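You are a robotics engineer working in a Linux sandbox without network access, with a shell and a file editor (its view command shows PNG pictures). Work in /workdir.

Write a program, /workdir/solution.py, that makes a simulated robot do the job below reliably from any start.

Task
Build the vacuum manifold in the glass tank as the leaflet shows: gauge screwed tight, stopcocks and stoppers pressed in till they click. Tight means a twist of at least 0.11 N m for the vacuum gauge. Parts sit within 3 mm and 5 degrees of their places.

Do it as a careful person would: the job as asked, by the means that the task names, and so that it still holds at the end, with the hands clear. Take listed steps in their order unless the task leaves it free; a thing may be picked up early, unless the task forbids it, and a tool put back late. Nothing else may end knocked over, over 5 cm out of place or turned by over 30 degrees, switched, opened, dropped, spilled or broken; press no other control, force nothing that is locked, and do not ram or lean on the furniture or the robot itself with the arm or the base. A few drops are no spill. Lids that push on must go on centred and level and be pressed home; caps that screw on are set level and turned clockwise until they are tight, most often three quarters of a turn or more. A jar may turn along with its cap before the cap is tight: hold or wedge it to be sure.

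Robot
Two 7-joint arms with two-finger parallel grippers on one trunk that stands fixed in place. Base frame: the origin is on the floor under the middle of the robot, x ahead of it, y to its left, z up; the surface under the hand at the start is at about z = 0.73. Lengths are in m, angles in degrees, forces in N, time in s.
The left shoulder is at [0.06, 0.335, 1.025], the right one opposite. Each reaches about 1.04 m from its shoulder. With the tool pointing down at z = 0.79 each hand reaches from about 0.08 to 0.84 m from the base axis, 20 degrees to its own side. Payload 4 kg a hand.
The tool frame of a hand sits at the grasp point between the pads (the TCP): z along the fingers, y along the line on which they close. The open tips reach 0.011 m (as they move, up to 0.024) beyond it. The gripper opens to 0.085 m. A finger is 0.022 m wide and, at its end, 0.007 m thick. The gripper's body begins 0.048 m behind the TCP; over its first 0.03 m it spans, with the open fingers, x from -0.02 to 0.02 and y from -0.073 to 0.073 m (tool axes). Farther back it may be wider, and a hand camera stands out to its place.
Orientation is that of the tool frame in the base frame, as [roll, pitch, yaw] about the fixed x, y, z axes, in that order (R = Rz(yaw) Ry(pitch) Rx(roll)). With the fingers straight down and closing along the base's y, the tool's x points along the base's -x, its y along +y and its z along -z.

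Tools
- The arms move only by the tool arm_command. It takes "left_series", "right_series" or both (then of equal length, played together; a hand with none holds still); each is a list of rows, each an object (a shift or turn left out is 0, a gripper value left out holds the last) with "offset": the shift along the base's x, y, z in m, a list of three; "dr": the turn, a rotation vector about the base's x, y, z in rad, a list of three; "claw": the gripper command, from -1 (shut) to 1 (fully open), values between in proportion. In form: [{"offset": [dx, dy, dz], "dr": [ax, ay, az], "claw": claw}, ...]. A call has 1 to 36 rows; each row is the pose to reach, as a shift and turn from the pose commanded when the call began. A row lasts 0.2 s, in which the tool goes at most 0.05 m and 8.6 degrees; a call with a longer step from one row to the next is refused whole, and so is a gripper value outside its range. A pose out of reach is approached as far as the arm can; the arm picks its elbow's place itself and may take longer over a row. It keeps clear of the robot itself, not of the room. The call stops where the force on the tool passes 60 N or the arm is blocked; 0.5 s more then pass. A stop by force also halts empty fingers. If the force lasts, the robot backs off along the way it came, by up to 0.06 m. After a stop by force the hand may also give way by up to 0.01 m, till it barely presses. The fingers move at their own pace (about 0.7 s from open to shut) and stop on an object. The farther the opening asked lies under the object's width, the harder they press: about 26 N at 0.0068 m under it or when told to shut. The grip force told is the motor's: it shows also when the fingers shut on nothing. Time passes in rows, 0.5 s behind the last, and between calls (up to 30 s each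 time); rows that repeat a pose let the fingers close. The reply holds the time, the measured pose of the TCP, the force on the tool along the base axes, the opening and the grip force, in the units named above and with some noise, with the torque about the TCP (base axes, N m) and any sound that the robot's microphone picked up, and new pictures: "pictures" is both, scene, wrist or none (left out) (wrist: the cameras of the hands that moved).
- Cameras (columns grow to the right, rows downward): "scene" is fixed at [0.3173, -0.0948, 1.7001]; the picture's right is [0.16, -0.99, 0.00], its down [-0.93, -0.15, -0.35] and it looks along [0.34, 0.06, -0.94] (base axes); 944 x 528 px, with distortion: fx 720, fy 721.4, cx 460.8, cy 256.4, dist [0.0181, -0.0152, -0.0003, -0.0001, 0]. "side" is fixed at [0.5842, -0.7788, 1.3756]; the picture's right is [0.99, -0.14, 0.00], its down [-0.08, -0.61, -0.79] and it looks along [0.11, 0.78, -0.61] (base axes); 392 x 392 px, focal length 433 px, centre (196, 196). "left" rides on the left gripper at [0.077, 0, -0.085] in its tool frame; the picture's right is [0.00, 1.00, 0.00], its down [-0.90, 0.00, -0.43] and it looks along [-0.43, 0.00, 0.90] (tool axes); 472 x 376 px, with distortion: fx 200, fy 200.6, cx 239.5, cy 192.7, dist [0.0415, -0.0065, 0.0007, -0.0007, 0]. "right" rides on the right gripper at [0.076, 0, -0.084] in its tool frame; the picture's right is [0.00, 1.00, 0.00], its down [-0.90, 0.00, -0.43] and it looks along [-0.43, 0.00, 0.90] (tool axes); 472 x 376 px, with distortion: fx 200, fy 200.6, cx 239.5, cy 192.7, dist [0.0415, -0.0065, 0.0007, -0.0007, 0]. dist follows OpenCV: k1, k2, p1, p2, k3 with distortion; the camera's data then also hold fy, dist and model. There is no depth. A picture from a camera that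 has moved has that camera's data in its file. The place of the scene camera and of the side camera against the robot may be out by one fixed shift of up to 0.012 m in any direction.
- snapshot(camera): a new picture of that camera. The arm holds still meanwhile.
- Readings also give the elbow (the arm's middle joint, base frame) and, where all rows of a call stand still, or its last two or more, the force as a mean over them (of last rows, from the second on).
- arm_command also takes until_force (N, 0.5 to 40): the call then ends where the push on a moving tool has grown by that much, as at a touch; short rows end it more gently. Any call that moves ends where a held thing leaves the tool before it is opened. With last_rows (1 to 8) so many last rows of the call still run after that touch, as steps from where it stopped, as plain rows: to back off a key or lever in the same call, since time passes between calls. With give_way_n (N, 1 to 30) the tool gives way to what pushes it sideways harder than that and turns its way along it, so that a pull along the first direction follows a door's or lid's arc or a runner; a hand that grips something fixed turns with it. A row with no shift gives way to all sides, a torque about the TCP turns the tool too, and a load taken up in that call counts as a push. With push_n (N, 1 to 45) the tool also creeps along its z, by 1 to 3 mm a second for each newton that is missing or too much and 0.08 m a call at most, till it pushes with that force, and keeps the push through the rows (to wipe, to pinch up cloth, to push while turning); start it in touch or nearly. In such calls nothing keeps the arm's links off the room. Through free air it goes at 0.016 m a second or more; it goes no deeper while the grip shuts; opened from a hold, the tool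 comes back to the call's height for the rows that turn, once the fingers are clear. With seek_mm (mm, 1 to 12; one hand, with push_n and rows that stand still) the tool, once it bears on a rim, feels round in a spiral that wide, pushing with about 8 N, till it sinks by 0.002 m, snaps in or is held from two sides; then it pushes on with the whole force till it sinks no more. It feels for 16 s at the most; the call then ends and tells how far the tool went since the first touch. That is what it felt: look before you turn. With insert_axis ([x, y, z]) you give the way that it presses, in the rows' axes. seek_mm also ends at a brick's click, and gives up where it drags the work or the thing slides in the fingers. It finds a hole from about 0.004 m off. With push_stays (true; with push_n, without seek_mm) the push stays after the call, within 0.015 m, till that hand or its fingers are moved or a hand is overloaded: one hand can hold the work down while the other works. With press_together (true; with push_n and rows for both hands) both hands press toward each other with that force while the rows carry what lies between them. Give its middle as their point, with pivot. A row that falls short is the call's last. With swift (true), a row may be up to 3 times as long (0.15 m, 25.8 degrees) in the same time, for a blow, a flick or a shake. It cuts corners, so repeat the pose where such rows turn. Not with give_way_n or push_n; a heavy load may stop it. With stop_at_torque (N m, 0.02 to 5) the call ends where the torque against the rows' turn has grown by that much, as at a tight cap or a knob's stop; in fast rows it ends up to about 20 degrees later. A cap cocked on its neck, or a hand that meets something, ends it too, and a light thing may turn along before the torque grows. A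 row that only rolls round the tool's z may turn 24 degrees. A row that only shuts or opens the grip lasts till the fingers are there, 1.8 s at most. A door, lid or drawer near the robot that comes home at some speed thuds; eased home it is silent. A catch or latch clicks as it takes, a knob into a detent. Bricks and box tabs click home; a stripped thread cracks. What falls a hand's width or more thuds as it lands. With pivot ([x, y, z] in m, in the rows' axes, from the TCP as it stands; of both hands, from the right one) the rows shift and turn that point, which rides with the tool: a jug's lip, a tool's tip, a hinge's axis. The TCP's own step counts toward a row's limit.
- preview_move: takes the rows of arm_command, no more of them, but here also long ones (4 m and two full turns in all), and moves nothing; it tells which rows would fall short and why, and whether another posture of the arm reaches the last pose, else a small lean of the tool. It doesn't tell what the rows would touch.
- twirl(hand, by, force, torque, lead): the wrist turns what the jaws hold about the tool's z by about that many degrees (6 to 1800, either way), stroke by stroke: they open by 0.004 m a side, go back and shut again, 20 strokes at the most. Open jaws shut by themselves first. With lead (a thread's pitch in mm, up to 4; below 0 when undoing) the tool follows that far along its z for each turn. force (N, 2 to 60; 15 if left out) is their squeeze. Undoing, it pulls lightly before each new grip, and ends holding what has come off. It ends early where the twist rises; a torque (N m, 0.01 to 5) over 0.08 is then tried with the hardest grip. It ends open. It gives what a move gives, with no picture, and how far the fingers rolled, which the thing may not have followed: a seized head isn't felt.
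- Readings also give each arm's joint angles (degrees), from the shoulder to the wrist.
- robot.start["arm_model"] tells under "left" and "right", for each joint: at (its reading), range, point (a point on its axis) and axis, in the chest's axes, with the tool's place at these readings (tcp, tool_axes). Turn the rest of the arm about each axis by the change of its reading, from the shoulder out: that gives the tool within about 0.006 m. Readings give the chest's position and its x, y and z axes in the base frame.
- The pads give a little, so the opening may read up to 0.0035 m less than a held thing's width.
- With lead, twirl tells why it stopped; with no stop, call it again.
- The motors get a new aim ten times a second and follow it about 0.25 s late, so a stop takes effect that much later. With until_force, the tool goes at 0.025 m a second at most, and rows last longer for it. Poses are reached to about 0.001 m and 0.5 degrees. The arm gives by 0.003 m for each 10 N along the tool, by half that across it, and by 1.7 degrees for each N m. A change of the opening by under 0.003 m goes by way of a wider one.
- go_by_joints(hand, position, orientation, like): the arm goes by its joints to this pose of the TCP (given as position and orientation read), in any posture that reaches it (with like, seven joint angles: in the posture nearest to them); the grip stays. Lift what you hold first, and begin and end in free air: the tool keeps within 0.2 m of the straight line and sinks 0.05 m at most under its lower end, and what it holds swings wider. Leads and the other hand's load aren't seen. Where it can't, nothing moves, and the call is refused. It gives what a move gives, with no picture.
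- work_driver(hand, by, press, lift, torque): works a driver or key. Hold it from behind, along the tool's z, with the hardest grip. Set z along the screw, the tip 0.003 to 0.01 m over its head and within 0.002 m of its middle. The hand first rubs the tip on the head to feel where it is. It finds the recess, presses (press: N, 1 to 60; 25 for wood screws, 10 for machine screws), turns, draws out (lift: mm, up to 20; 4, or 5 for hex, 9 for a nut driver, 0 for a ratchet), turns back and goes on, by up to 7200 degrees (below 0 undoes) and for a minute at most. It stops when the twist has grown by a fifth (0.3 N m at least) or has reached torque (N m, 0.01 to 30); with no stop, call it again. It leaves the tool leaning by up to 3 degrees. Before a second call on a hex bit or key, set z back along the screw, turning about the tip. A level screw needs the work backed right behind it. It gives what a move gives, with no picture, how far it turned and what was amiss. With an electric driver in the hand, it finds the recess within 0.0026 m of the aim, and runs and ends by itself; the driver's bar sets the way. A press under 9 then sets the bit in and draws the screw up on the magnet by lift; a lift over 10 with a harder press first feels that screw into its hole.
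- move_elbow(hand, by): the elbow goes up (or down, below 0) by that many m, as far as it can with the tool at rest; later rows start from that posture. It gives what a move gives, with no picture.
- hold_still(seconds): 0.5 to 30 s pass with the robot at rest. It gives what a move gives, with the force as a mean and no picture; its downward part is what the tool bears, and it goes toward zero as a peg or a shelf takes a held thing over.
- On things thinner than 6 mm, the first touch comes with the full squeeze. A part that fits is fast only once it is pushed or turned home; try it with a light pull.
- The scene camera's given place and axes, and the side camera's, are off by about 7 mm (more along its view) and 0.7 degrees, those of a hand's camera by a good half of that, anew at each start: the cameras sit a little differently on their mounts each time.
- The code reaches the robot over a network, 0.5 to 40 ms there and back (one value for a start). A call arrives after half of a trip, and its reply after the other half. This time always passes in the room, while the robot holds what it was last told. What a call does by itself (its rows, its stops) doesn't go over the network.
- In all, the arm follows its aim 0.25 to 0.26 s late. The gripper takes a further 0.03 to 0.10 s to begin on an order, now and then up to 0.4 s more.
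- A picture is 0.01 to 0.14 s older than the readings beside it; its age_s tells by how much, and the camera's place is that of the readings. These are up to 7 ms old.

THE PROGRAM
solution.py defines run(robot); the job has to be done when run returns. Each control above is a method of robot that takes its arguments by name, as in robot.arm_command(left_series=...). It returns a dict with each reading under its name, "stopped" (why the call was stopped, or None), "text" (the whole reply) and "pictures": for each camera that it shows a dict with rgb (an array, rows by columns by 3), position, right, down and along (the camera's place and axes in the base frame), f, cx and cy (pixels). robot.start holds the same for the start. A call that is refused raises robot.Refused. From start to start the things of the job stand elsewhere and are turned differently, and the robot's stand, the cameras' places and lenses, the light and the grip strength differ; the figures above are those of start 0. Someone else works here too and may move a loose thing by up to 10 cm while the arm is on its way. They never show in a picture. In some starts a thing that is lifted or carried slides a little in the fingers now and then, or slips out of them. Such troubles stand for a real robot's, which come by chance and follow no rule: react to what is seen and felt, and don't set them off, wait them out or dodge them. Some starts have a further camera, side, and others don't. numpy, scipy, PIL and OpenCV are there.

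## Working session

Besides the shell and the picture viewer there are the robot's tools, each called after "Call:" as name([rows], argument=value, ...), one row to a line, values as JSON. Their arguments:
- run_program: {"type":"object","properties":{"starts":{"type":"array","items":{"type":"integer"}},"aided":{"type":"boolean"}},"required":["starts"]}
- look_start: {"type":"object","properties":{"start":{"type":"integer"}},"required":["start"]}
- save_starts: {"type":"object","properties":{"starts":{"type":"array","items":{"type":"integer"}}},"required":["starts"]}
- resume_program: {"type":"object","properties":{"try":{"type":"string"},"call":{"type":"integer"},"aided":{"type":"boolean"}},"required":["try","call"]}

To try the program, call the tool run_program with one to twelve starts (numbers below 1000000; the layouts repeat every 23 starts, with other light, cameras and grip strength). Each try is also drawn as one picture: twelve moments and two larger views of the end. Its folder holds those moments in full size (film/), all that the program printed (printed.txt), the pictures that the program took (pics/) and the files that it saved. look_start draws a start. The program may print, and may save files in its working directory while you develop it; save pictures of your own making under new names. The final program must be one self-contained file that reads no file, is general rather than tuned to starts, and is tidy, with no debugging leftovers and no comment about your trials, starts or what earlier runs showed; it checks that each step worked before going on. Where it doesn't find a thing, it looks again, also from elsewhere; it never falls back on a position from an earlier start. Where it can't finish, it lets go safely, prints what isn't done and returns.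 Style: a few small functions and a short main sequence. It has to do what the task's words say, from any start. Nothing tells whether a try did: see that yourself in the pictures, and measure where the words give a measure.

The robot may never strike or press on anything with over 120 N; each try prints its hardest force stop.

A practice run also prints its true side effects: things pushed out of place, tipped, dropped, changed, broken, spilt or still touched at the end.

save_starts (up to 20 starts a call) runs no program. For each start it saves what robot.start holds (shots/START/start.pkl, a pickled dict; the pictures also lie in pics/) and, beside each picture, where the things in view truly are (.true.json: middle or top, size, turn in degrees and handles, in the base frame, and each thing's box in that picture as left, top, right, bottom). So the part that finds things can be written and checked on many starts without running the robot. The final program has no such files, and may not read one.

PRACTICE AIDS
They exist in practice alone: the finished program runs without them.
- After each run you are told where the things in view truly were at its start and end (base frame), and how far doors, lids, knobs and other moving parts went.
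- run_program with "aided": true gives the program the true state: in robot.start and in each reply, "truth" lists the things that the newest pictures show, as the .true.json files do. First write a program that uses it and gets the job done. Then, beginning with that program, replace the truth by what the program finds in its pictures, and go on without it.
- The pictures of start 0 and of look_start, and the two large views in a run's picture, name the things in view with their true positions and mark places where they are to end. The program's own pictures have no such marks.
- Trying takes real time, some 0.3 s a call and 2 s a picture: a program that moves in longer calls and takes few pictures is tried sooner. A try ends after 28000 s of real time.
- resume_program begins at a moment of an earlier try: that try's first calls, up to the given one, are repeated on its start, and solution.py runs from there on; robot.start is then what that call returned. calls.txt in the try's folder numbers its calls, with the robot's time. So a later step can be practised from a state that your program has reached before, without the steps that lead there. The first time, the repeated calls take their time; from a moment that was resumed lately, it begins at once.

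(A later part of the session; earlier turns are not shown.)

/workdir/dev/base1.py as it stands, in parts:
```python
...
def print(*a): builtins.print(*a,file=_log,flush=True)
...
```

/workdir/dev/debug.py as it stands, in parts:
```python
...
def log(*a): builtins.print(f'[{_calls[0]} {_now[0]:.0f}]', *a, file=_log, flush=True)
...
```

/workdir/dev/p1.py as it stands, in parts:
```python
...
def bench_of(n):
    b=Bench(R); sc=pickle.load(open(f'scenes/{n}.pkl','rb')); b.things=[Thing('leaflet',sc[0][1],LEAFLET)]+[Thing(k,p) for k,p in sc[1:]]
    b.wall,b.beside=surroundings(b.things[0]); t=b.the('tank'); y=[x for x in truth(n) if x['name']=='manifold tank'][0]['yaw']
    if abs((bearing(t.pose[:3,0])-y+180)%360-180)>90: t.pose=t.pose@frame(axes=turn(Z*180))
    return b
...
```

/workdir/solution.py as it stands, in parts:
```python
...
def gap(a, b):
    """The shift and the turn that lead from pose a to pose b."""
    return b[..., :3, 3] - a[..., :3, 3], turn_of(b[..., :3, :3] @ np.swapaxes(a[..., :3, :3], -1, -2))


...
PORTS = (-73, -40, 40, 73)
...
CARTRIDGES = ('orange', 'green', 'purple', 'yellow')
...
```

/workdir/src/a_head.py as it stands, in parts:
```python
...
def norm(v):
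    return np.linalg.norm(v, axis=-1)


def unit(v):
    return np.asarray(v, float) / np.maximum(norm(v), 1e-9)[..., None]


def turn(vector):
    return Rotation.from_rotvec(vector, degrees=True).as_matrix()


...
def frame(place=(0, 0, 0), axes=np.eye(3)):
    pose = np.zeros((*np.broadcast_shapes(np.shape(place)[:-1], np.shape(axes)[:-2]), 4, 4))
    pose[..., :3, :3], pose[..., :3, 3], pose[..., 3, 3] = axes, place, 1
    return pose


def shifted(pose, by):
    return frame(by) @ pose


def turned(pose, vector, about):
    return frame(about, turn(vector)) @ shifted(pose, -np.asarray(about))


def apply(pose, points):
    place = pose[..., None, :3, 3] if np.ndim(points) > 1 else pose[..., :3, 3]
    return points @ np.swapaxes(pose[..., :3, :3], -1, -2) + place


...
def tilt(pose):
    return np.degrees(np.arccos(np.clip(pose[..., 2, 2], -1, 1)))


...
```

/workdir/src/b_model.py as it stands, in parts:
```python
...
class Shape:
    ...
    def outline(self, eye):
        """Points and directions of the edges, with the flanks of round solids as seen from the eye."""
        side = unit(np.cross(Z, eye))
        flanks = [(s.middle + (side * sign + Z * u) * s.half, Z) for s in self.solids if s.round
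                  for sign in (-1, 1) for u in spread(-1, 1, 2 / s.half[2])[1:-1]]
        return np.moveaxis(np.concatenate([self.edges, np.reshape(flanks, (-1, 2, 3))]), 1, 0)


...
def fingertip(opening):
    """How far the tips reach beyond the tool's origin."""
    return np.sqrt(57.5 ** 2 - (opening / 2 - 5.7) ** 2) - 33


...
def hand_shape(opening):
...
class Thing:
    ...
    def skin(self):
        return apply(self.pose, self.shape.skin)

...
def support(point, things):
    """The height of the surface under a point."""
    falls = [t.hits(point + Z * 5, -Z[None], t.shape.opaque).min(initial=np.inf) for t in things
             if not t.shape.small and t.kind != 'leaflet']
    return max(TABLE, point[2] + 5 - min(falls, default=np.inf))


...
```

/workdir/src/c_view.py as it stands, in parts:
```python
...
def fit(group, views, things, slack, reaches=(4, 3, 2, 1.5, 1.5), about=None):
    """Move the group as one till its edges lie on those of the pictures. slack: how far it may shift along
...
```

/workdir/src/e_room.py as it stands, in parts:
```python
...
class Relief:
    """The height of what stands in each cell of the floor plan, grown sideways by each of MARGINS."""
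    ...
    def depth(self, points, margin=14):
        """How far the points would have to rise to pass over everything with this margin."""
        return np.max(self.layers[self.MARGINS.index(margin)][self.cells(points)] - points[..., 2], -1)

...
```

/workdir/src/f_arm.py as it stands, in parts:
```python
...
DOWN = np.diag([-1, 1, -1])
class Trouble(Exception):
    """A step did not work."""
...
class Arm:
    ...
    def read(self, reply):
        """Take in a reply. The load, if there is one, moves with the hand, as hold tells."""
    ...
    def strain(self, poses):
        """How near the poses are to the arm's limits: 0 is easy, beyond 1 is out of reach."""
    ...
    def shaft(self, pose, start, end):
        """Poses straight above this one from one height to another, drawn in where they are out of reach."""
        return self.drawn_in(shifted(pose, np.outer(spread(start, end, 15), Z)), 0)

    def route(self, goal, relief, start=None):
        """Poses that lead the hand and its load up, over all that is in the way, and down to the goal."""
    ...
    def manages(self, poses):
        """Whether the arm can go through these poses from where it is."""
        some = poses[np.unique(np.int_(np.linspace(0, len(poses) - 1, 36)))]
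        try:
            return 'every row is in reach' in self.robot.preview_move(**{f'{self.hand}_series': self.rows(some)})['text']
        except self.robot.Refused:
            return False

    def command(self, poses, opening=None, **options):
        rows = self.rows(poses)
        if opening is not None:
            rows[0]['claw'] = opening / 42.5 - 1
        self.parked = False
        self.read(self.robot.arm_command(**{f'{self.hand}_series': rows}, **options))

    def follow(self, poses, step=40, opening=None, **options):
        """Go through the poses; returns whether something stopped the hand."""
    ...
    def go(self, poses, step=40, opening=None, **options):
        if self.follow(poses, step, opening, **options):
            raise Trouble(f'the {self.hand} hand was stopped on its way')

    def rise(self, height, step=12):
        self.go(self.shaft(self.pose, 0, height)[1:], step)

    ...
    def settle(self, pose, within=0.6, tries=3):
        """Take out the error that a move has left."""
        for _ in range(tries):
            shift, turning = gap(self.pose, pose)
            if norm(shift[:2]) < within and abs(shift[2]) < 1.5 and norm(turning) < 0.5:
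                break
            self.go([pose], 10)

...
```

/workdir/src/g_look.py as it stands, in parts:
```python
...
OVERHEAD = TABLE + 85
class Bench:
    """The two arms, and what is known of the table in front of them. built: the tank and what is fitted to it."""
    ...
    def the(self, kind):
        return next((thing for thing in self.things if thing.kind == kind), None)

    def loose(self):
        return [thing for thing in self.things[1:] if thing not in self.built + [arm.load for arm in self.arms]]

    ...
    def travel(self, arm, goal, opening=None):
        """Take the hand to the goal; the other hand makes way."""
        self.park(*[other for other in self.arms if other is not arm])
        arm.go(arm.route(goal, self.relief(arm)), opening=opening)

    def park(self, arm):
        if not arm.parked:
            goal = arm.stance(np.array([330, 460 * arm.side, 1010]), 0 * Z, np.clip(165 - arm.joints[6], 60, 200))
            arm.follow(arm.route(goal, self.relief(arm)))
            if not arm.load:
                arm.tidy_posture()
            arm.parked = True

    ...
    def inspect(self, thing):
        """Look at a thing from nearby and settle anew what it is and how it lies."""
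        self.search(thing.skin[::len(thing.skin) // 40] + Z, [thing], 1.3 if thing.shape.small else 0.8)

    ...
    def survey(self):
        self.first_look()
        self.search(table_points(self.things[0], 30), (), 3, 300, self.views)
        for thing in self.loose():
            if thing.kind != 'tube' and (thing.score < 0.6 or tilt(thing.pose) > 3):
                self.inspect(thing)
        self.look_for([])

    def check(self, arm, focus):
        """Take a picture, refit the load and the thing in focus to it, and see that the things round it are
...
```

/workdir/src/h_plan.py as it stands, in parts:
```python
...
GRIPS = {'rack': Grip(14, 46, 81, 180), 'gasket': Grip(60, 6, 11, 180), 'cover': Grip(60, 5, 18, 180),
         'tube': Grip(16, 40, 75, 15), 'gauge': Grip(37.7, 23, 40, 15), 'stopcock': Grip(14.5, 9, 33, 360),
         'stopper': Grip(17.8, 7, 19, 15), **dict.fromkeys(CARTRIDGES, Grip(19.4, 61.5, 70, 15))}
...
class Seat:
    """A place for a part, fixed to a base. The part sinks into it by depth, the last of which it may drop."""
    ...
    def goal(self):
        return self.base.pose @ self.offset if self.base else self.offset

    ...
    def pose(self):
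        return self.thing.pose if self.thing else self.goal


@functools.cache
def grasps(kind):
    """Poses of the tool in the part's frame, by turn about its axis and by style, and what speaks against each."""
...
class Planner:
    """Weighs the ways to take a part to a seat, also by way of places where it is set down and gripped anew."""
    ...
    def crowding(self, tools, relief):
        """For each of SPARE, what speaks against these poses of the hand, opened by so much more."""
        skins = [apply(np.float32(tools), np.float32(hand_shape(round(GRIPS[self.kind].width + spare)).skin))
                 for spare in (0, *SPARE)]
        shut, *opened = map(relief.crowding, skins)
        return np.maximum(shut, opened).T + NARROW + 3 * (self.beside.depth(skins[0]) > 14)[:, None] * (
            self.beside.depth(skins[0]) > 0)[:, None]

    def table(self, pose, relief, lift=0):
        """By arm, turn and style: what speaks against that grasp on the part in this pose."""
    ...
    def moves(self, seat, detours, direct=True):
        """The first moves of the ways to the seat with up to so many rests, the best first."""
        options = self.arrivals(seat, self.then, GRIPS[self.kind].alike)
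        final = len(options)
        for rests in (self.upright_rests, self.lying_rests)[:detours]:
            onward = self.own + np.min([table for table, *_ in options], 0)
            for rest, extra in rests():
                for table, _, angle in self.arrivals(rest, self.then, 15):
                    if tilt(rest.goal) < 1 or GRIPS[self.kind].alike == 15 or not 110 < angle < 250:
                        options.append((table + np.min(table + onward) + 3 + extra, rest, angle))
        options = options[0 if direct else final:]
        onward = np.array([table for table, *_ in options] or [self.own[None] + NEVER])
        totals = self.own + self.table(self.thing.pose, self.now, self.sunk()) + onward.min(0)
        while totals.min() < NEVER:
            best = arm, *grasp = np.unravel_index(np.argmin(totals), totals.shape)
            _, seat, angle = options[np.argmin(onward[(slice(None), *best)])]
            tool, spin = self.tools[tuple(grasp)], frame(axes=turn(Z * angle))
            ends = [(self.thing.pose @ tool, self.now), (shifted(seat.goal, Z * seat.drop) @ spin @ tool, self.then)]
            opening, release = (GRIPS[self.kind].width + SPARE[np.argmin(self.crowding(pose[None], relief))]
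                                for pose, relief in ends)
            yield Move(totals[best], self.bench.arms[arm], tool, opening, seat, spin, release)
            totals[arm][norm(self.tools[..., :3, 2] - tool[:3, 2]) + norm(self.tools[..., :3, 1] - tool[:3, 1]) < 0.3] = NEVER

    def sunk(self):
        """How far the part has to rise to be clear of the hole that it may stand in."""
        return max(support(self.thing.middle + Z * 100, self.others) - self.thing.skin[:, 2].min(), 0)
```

```bash
cd /workdir && cat > src/i_act.py <<'EOF'


# ---------------------------------------------------------------- picking and placing

DOWNWARD = {'insert_axis': [0, 0, -1]}
PRESS = {'rack': 4, 'gasket': 5, 'cover': 10, 'gauge': 4, 'stopcock': 5, 'stopper': 4}
CLICKS = ('stopcock', 'stopper')


def hover(bench, arm, focus, where, height, opening=None):
    """Come down to this height over where(), a pose that follows the thing in focus, and look at it."""
    tall = max([OVERHEAD] + [t.skin[:, 2].max() for t in bench.things[1:]
                             if t is not arm.load and norm(t.middle - focus.middle) < 120 + t.shape.radius])
    safe = tall + 12 - apply(where(), arm.outline())[:, 2].min()
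    bench.travel(arm, arm.shaft(where(), 0, max(safe, height))[-1], opening)
    view = bench.check(arm, focus)
    if safe > height + 15:
        arm.go(arm.shaft(where(), safe, height), 20)
        view = bench.check(arm, focus)
    return view


def grip(arm, thing):
    """Shut the fingers on the thing, which thereby comes to their middle and squares up with them."""
    arm.grip(0)
    if not -3.5 < arm.opening - GRIPS[thing.kind].width < 2:
        raise Trouble(f'the fingers did not shut on the {thing.kind} as they should')
    hold = inv(arm.pose) @ thing.pose
    middle = apply(hold, Z * GRIPS[thing.kind].high)
    level = hold[:3, 2] if thing.shape.small or thing.kind == 'rack' else hold[:3, 0]
    hold = turned(hold, np.degrees(np.cross(level, unit(level * [1, 0, 1]))), middle)
    arm.load, arm.hold = thing, shifted(hold, -Y * middle[1])


def pick(bench, thing, move):
    arm, planned = move.arm, thing.pose
    clear = thing.skin[:, 2].max() - apply(thing.pose @ move.grasp, hand_shape(round(move.opening)).skin)[:, 2].min()
    hover(bench, arm, thing, lambda: thing.pose @ move.grasp, clear + 15, move.opening)
    if norm(gap(planned, thing.pose)[0]) > 5:
        raise Trouble(f'the {thing.kind} stands a little elsewhere than planned for')
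    tool = thing.pose @ move.grasp
    arm.go(arm.shaft(tool, arm.pose[2, 3] - tool[2, 3], clear + 3), 12)
    arm.settle(shifted(tool, Z * (clear + 3)), 1)
    if arm.follow([tool], 4, until_force=4) and arm.pose[2, 3] > tool[2, 3] + 2:
        raise Trouble(f'the fingers met something on their way to the {thing.kind}')
    arm.settle(tool)
    grip(arm, thing)
    arm.rise(sunk(thing, bench.things) + 20)


def lower(arm, tool, seat):
    """Lower the load into the seat, feeling for the way in if it meets the rim. Returns how much is left to go."""
    def descend(height, step):
        arm.follow([shifted(tool, [*(arm.pose - tool)[:2, 3] * felt, height])], step, until_force=2.5)
        return arm.pose[2, 3] - tool[2, 3]

    felt = False
    arm.settle(shifted(tool, Z * (seat.depth + 3)), 0.4, 4)
    left = descend(max(seat.depth - 4, -1), 1)
    if seat.depth and left > seat.depth - 2:
        arm.command([arm.pose] * 3, push_n=5, seek_mm=4, **DOWNWARD)
        felt, left = True, arm.pose[2, 3] - tool[2, 3]
    if 8 + seat.drop < left < seat.depth - 2:
        left = descend(seat.drop + 4, 5)
    if seat.drop + 0.5 < left < seat.depth - 2:
        left = descend(seat.drop or -1, 1.2)
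    return left - seat.drop


def let_go(arm, opening, rise):
    arm.load = None
    arm.grip(opening)
    arm.rise(rise)


def place(bench, move):
    """Put the load in the move's seat, and see that it is there."""
    arm, seat, thing = move.arm, move.seat, move.arm.load
    base = seat.base and getattr(seat.base, 'thing', seat.base)

    def tool():
        return seat.goal @ move.spin @ inv(arm.hold)

    if base:
        across = base.pose[:3, 1] * np.sign(base.pose[:3, 1] @ (arm.shoulder - base.middle))
        view = hover(bench, arm, base, lambda: shifted(tool(), across * 85 * (not thing.shape.small)), seat.depth + 30)
        if base in bench.built:
            before = base.pose
            score = fit([base], [view], bench.things, (1.5, 1.5, 0.5, 0.3, 0.3, 1), (3, 2, 1.5, 1.5))
            log('   base', base.kind, round(score, 2), *gap(before, base.pose))
    else:
        bench.travel(arm, shifted(tool(), Z * 20))
    arm.go([shifted(tool(), Z * max(arm.pose[2, 3] - tool()[2, 3], seat.depth + 10)), shifted(tool(), Z * (seat.depth + 3))], 15)
    heard = len(arm.sounds)
    log('   aim', thing.kind, seat.goal[:3, 3])
    left = lower(arm, tool(), seat)
    if base in bench.built and thing.kind in PRESS and 'snap' not in arm.sounds[heard:] and left < seat.depth - 2:
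        arm.command([arm.pose] * 6, push_n=PRESS[thing.kind], **DOWNWARD)
        left = arm.pose[2, 3] - tool()[2, 3]
    log('   left', round(left, 1), 'off', (arm.pose - tool())[:2, 3], arm.sounds[heard:])
    if left > 2.5 + 3 * (thing.kind == 'gauge'):
        arm.rise(seat.depth + 10 - left, 6)
        raise Trouble(f'the {thing.kind} did not go in')
    thing.pose = shifted(seat.goal @ move.spin, (arm.pose - tool())[:3, 3] * [1, 1, 0] * (base not in bench.built))
    let_go(arm, move.release, seat.drop + 45)
    if base in bench.built:
        seat.thing, thing.pose = thing, seat.goal
        bench.built.append(thing)
    view, before = bench.view(arm), thing.pose
    thing.score = fit([thing], [view], bench.things, (2, 2, 1, 1, 1, 5), (4, 3, 2, 1.5))
    log('   placed', thing.kind, round(thing.score, 2), *gap(before, thing.pose))


def strokes(bench, gauge):
    """The arm and the poses of its hand, round the gauge clockwise, that make the longest stroke."""
    relief, best = Relief([t for t in bench.things if t is not gauge], bench.wall), (0, None, None)
    tools, _ = grasps('gauge')
    for arm, lean in itertools.product(bench.arms, (0, 8, -8, 16, -16, 25, -25)):
        tool = frame(Z * 33, turn(Y * lean) @ DOWN) @ frame(Z * (7 - fingertip(38)))
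        poses = frame(gauge.pose[:3, 3], turn(np.outer(np.arange(0, -720, -7.5), Z))) @ tool
        free = (arm.strain(shifted(poses, Z * 10)) < 1) & (relief.crowding(apply(poses, hand_shape(50).skin)) < 2)
        runs, count = ndimage.label(free)
        for run in (poses[runs == i + 1] for i in range(count)):
            best = max(best, (len(run) - abs(lean) / 2, arm, run), key=lambda option: option[0])
    return best[1:]


def screw_in(bench, gauge):
    """Turn the gauge clockwise, stroke by stroke, till it is tight."""
    arm, poses = strokes(bench, gauge)
    log('   stroke', arm.hand, len(poses), tilt(poses[0]))
    start, around = gauge.pose, inv(gauge.pose) @ poses
    hover(bench, arm, gauge, lambda: gauge.pose @ around[0], 30, 50)
    for _ in range(30):
        poses = gauge.pose @ around
        arm.go([poses[0]], 8)
        arm.settle(poses[0])
        arm.grip(0)
        rest = arm.torque[2]
        for part in np.array_split(poses[1:], len(poses) // 36 + 1):
            arm.command(shifted(part, Z * (arm.pose - part[0])[2, 3]), push_n=5, stop_at_torque=0.2, **DOWNWARD)
            if arm.stopped:
                break
        arm.read(arm.robot.hold_still(seconds=0.5))
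        twist = arm.torque[2] - rest
        log('   twist', twist)
        arm.grip(50)
        if twist > 0.15:
            return arm.rise(40)
        here = np.argmin(norm(gap(poses, arm.pose)[1]))
        arm.go(poses[here::-1][::1])
    raise Trouble('the gauge did not get tight')
EOF
cat > src/j_job.py <<'EOF'


# ---------------------------------------------------------------- the job

def leaflet_seats(tank):
    """The seats of all parts, in the leaflet's order."""
    rack, gasket = Seat('rack', tank, frame(Z * 4), 92), Seat('gasket', tank, frame(Z * 90), 6)
    tubes = [Seat('tube', rack, frame((x, 0, 4)), 42, 17 * (abs(x) > 50)) for x in sorted(PORTS, key=abs, reverse=True)]
    cover = Seat('cover', gasket, frame(Z * 6), 5)
    stopcocks = [Seat('stopcock', cover, frame((x, 0, 9)), 9) for x in PORTS]
    cartridges = [Seat(colour, below, frame(Z * 23), 10) for colour, below in zip(CARTRIDGES, stopcocks)]
    stoppers = [Seat('stopper', below, frame(Z * 63), 7) for below in cartridges]
    return [rack, *tubes, gasket, cover, Seat('gauge', cover, frame(Z * 10), 8), *stopcocks, *cartridges, *stoppers]


def feasible(bench, thing, move):
    arm, start = move.arm, thing.pose @ move.grasp
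    end, relief = shifted(move.seat.goal, Z * move.seat.drop) @ move.spin @ move.grasp, bench.relief(arm)
    bench.park(*[other for other in bench.arms if other is not arm])
    return arm.manages(np.r_[arm.route(start, relief), arm.route(end, relief, start)])


def best_move(bench, things, seat, later=(), direct=True):
    """One of the things and the first move that takes it toward the seat, or to a rest if direct is false."""
    planners = [Planner(bench, thing, later) for thing in things]
    for detours in (0, 1, 2)[not direct:1 + 2 * things[0].shape.small]:
        options = [(planner.thing, move) for planner in planners
                   for move in itertools.islice(planner.moves(seat, detours, direct), 5)]
        for thing, move in sorted(options, key=lambda option: option[1].cost):
            if (move.cost < 10 + 12 * detours or detours == 2 or not thing.shape.small) and feasible(bench, thing, move):
                log('MOVE', thing.kind, thing.middle, round(tilt(thing.pose)), move.arm.hand, round(move.cost, 1), 'lean', round(180 - tilt(move.grasp)),
                    'open', move.opening, move.release, 'to', 'seat' if move.seat is seat else (move.seat.base and move.seat.base.kind, move.seat.goal[:3, 3], round(tilt(move.seat.goal))))
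                return thing, move
    raise Trouble(f'there is no way to take the {seat.kind} to its place')


def carry(bench, thing, move):
    pick(bench, thing, move)
    for _ in range(4):
        try:
            return place(bench, move)
        except Trouble as trouble:
            log('TROUBLE', trouble)
    raise Trouble(f'the {thing.kind} did not go in')


def set_aside(bench, thing, seats):
    """Move a small part to where it is in nobody's way and can be fetched in its turn."""
    seat = next(seat for seat in seats if seat.kind == thing.kind and not seat.thing)
    later = [Thing(s.kind, s.goal) for s in seats[:seats.index(seat)] if not s.thing]
    while True:
        _, move = best_move(bench, [thing], seat, later, False)
        carry(bench, thing, move)
        if tilt(move.seat.goal) < 1:
            return
        bench.inspect(thing)


def hemmed_in(bench, thing, seats):
    """Whether the part will be much harder to grip in its turn, with the manifold half built, than it is now."""
    last = max(i for i, seat in enumerate(seats) if seat.kind == thing.kind)
    earlier = [Thing(seat.kind, seat.goal) for seat in seats[:last]]
    gone = {t.kind for t in earlier} - {thing.kind}
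    planner = Planner(bench, thing)
    then = Relief([t for t in planner.others if t.kind not in gone] + earlier, bench.wall)
    now, later = (np.min(planner.own + planner.table(thing.pose, relief)) for relief in (planner.now, then))
    log('   hem', thing.kind, thing.middle, round(now, 1), round(later, 1))
    return later > max(5.5, now + 2)


def overhanging(bench, thing):
    """The small parts that reach over a thing."""
    inner = apply(thing.pose, thing.shape.skin - thing.shape.normals * 1.5)
    return [other for other in bench.loose() if other is not thing and other.shape.small and not thing.shape.small
            and norm(other.middle - thing.middle) < 130 and Relief([other], 0).depth(inner, 0) > 0]


def fill(bench, seat, seats):
    while not seat.thing:
        things = [thing for thing in bench.loose() if thing.kind == seat.kind]
        for other in overhanging(bench, things[0]):
            set_aside(bench, other, seats)
        thing, move = best_move(bench, things, seat)
        carry(bench, thing, move)
    if seat.kind == 'gauge':
        screw_in(bench, seat.thing)


def build(bench):
    bench.survey()
    seats = leaflet_seats(bench.the('tank'))
    for thing in bench.loose():
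        if thing.shape.small and thing.kind != 'tube' and hemmed_in(bench, thing, seats):
            set_aside(bench, thing, seats)
    for seat in seats:
        fill(bench, seat, seats)
EOF
python3 - <<'EOF'
p='/workdir/src/h_plan.py'; s=open(p).read()
old=s[s.index("\n    def sunk(self):"):]
s=s.replace(old,"")
s=s.replace("self.now, self.sunk())","self.now, sunk(self.thing, self.others))")
s=s.replace("@functools.cache\ndef grasps","""def sunk(thing, things):
    \"\"\"How far a part has to rise to be clear of the hole that it may stand in.\"\"\"
    return max(support(thing.middle + Z * 100, [t for t in things if t is not thing]) - thing.skin[:, 2].min(), 0)


@functools.cache
def grasps""")
s=s.replace("""NARROW + 3 * (self.beside.depth(skins[0]) > 14)[:, None] * (
            self.beside.depth(skins[0]) > 0)[:, None]""","NARROW + 3 * (self.beside.depth(skins[0], 0) > 0)[:, None]")
open(p,'w').write(s)
EOF
cat > dev/p2.py <<'EOF'
from p1 import *
import lib
def mock_carry(b,t,m):
    t.pose=m.seat.goal@m.spin
    if m.seat.base is not None and getattr(m.seat.base,'thing',m.seat.base) in b.built: m.seat.thing=t; t.pose=m.seat.goal; b.built.append(t)
out=[]
def mlog(*a):
    if a[0]=='MOVE':
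        k=a[1]; rest=a[-1]
        if rest!='seat' or a[5]>7.5: out.append(f"{k[:3]+k[-2:]}{np.int_(a[2][:2])}{'/%d'%a[3] if a[3] else ''}:{a[4][0]}{a[5]:.0f}/{a[7]}"+('' if rest=='seat' else f">{(rest[0] or 'table')[:5]}{rest[2] or ''}"))
lib.carry=mock_carry; lib.log=mlog; lib.feasible=lambda *a:True; lib.screw_in=lambda b,g:out.append('screw%s%d/%d'%((lambda a,p:(a.hand[0],len(p),180-tilt(p[0])))(*strokes(b,g))))
Bench.survey=lambda s:None; Bench.inspect=lambda s,t:None
for n in map(int,sys.argv[1:]):
    b=bench_of(n); b.built=[b.the('tank')]; t0=time.time(); out.clear()
    if n==19: b.things.append(Thing('stopcock',frame((727,121,737.5),turn(Z*12)@turn(Y*-88)@turn(Z*0))))
    try: build(b)
    except Trouble as e: out.append(str(e))
    print(n,f'{time.time()-t0:.0f}s',*out,flush=True)
EOF
cat > dev/two.sh <<'EOF'
cd /workdir/dev; S=$1; shift; L=("$@"); h=$(( (${#L[@]}+1)/2 )); export OMP_NUM_THREADS=1 OPENBLAS_NUM_THREADS=1
(python3 $S "${L[@]:0:$h}" > /tmp/a.txt 2>&1 &  python3 $S "${L[@]:$h}" > /tmp/b.txt 2>&1; wait); cat /tmp/a.txt /tmp/b.txt | sed 's/array//g; s/np.float64//g; s/\[ /[/g; s/  */ /g' | cut -c1-600
EOF
bash dev/two.sh p2.py 6 1 0 19
```

```text
6 23s tubbe[654 311]:l8/8 tubbe[652 239]:l8/0 screwl40/0 stoer[812 -240]:r8/16
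1 22s tubbe[725 407]:l8/0 tubbe[729 336]:l8/0 tubbe[732 299]:l8/0 screwl40/0 stock[754 -202]:l9/35 stock[665 0]:l10/0 stock[804 148]:l9/16 stoer[633 -219]:r7/8>table stoer[812 -53]:r10/16
0 20s tubbe[640 253]:l9/8 tubbe[640 145]:l8/0 tubbe[640 181]:l9/8 gaset[523 -17]:r8/0 there is no way to take the gauge to its place
19 24s stock[732 -16]:r8/8>parts tubbe[650 306]:l8/8 tubbe[651 234]:l8/0 gauge[555 -8]:r6/0>parts gaset[545 35]:l8/0 screwl40/0 there is no way to take the stopcock to its place
```

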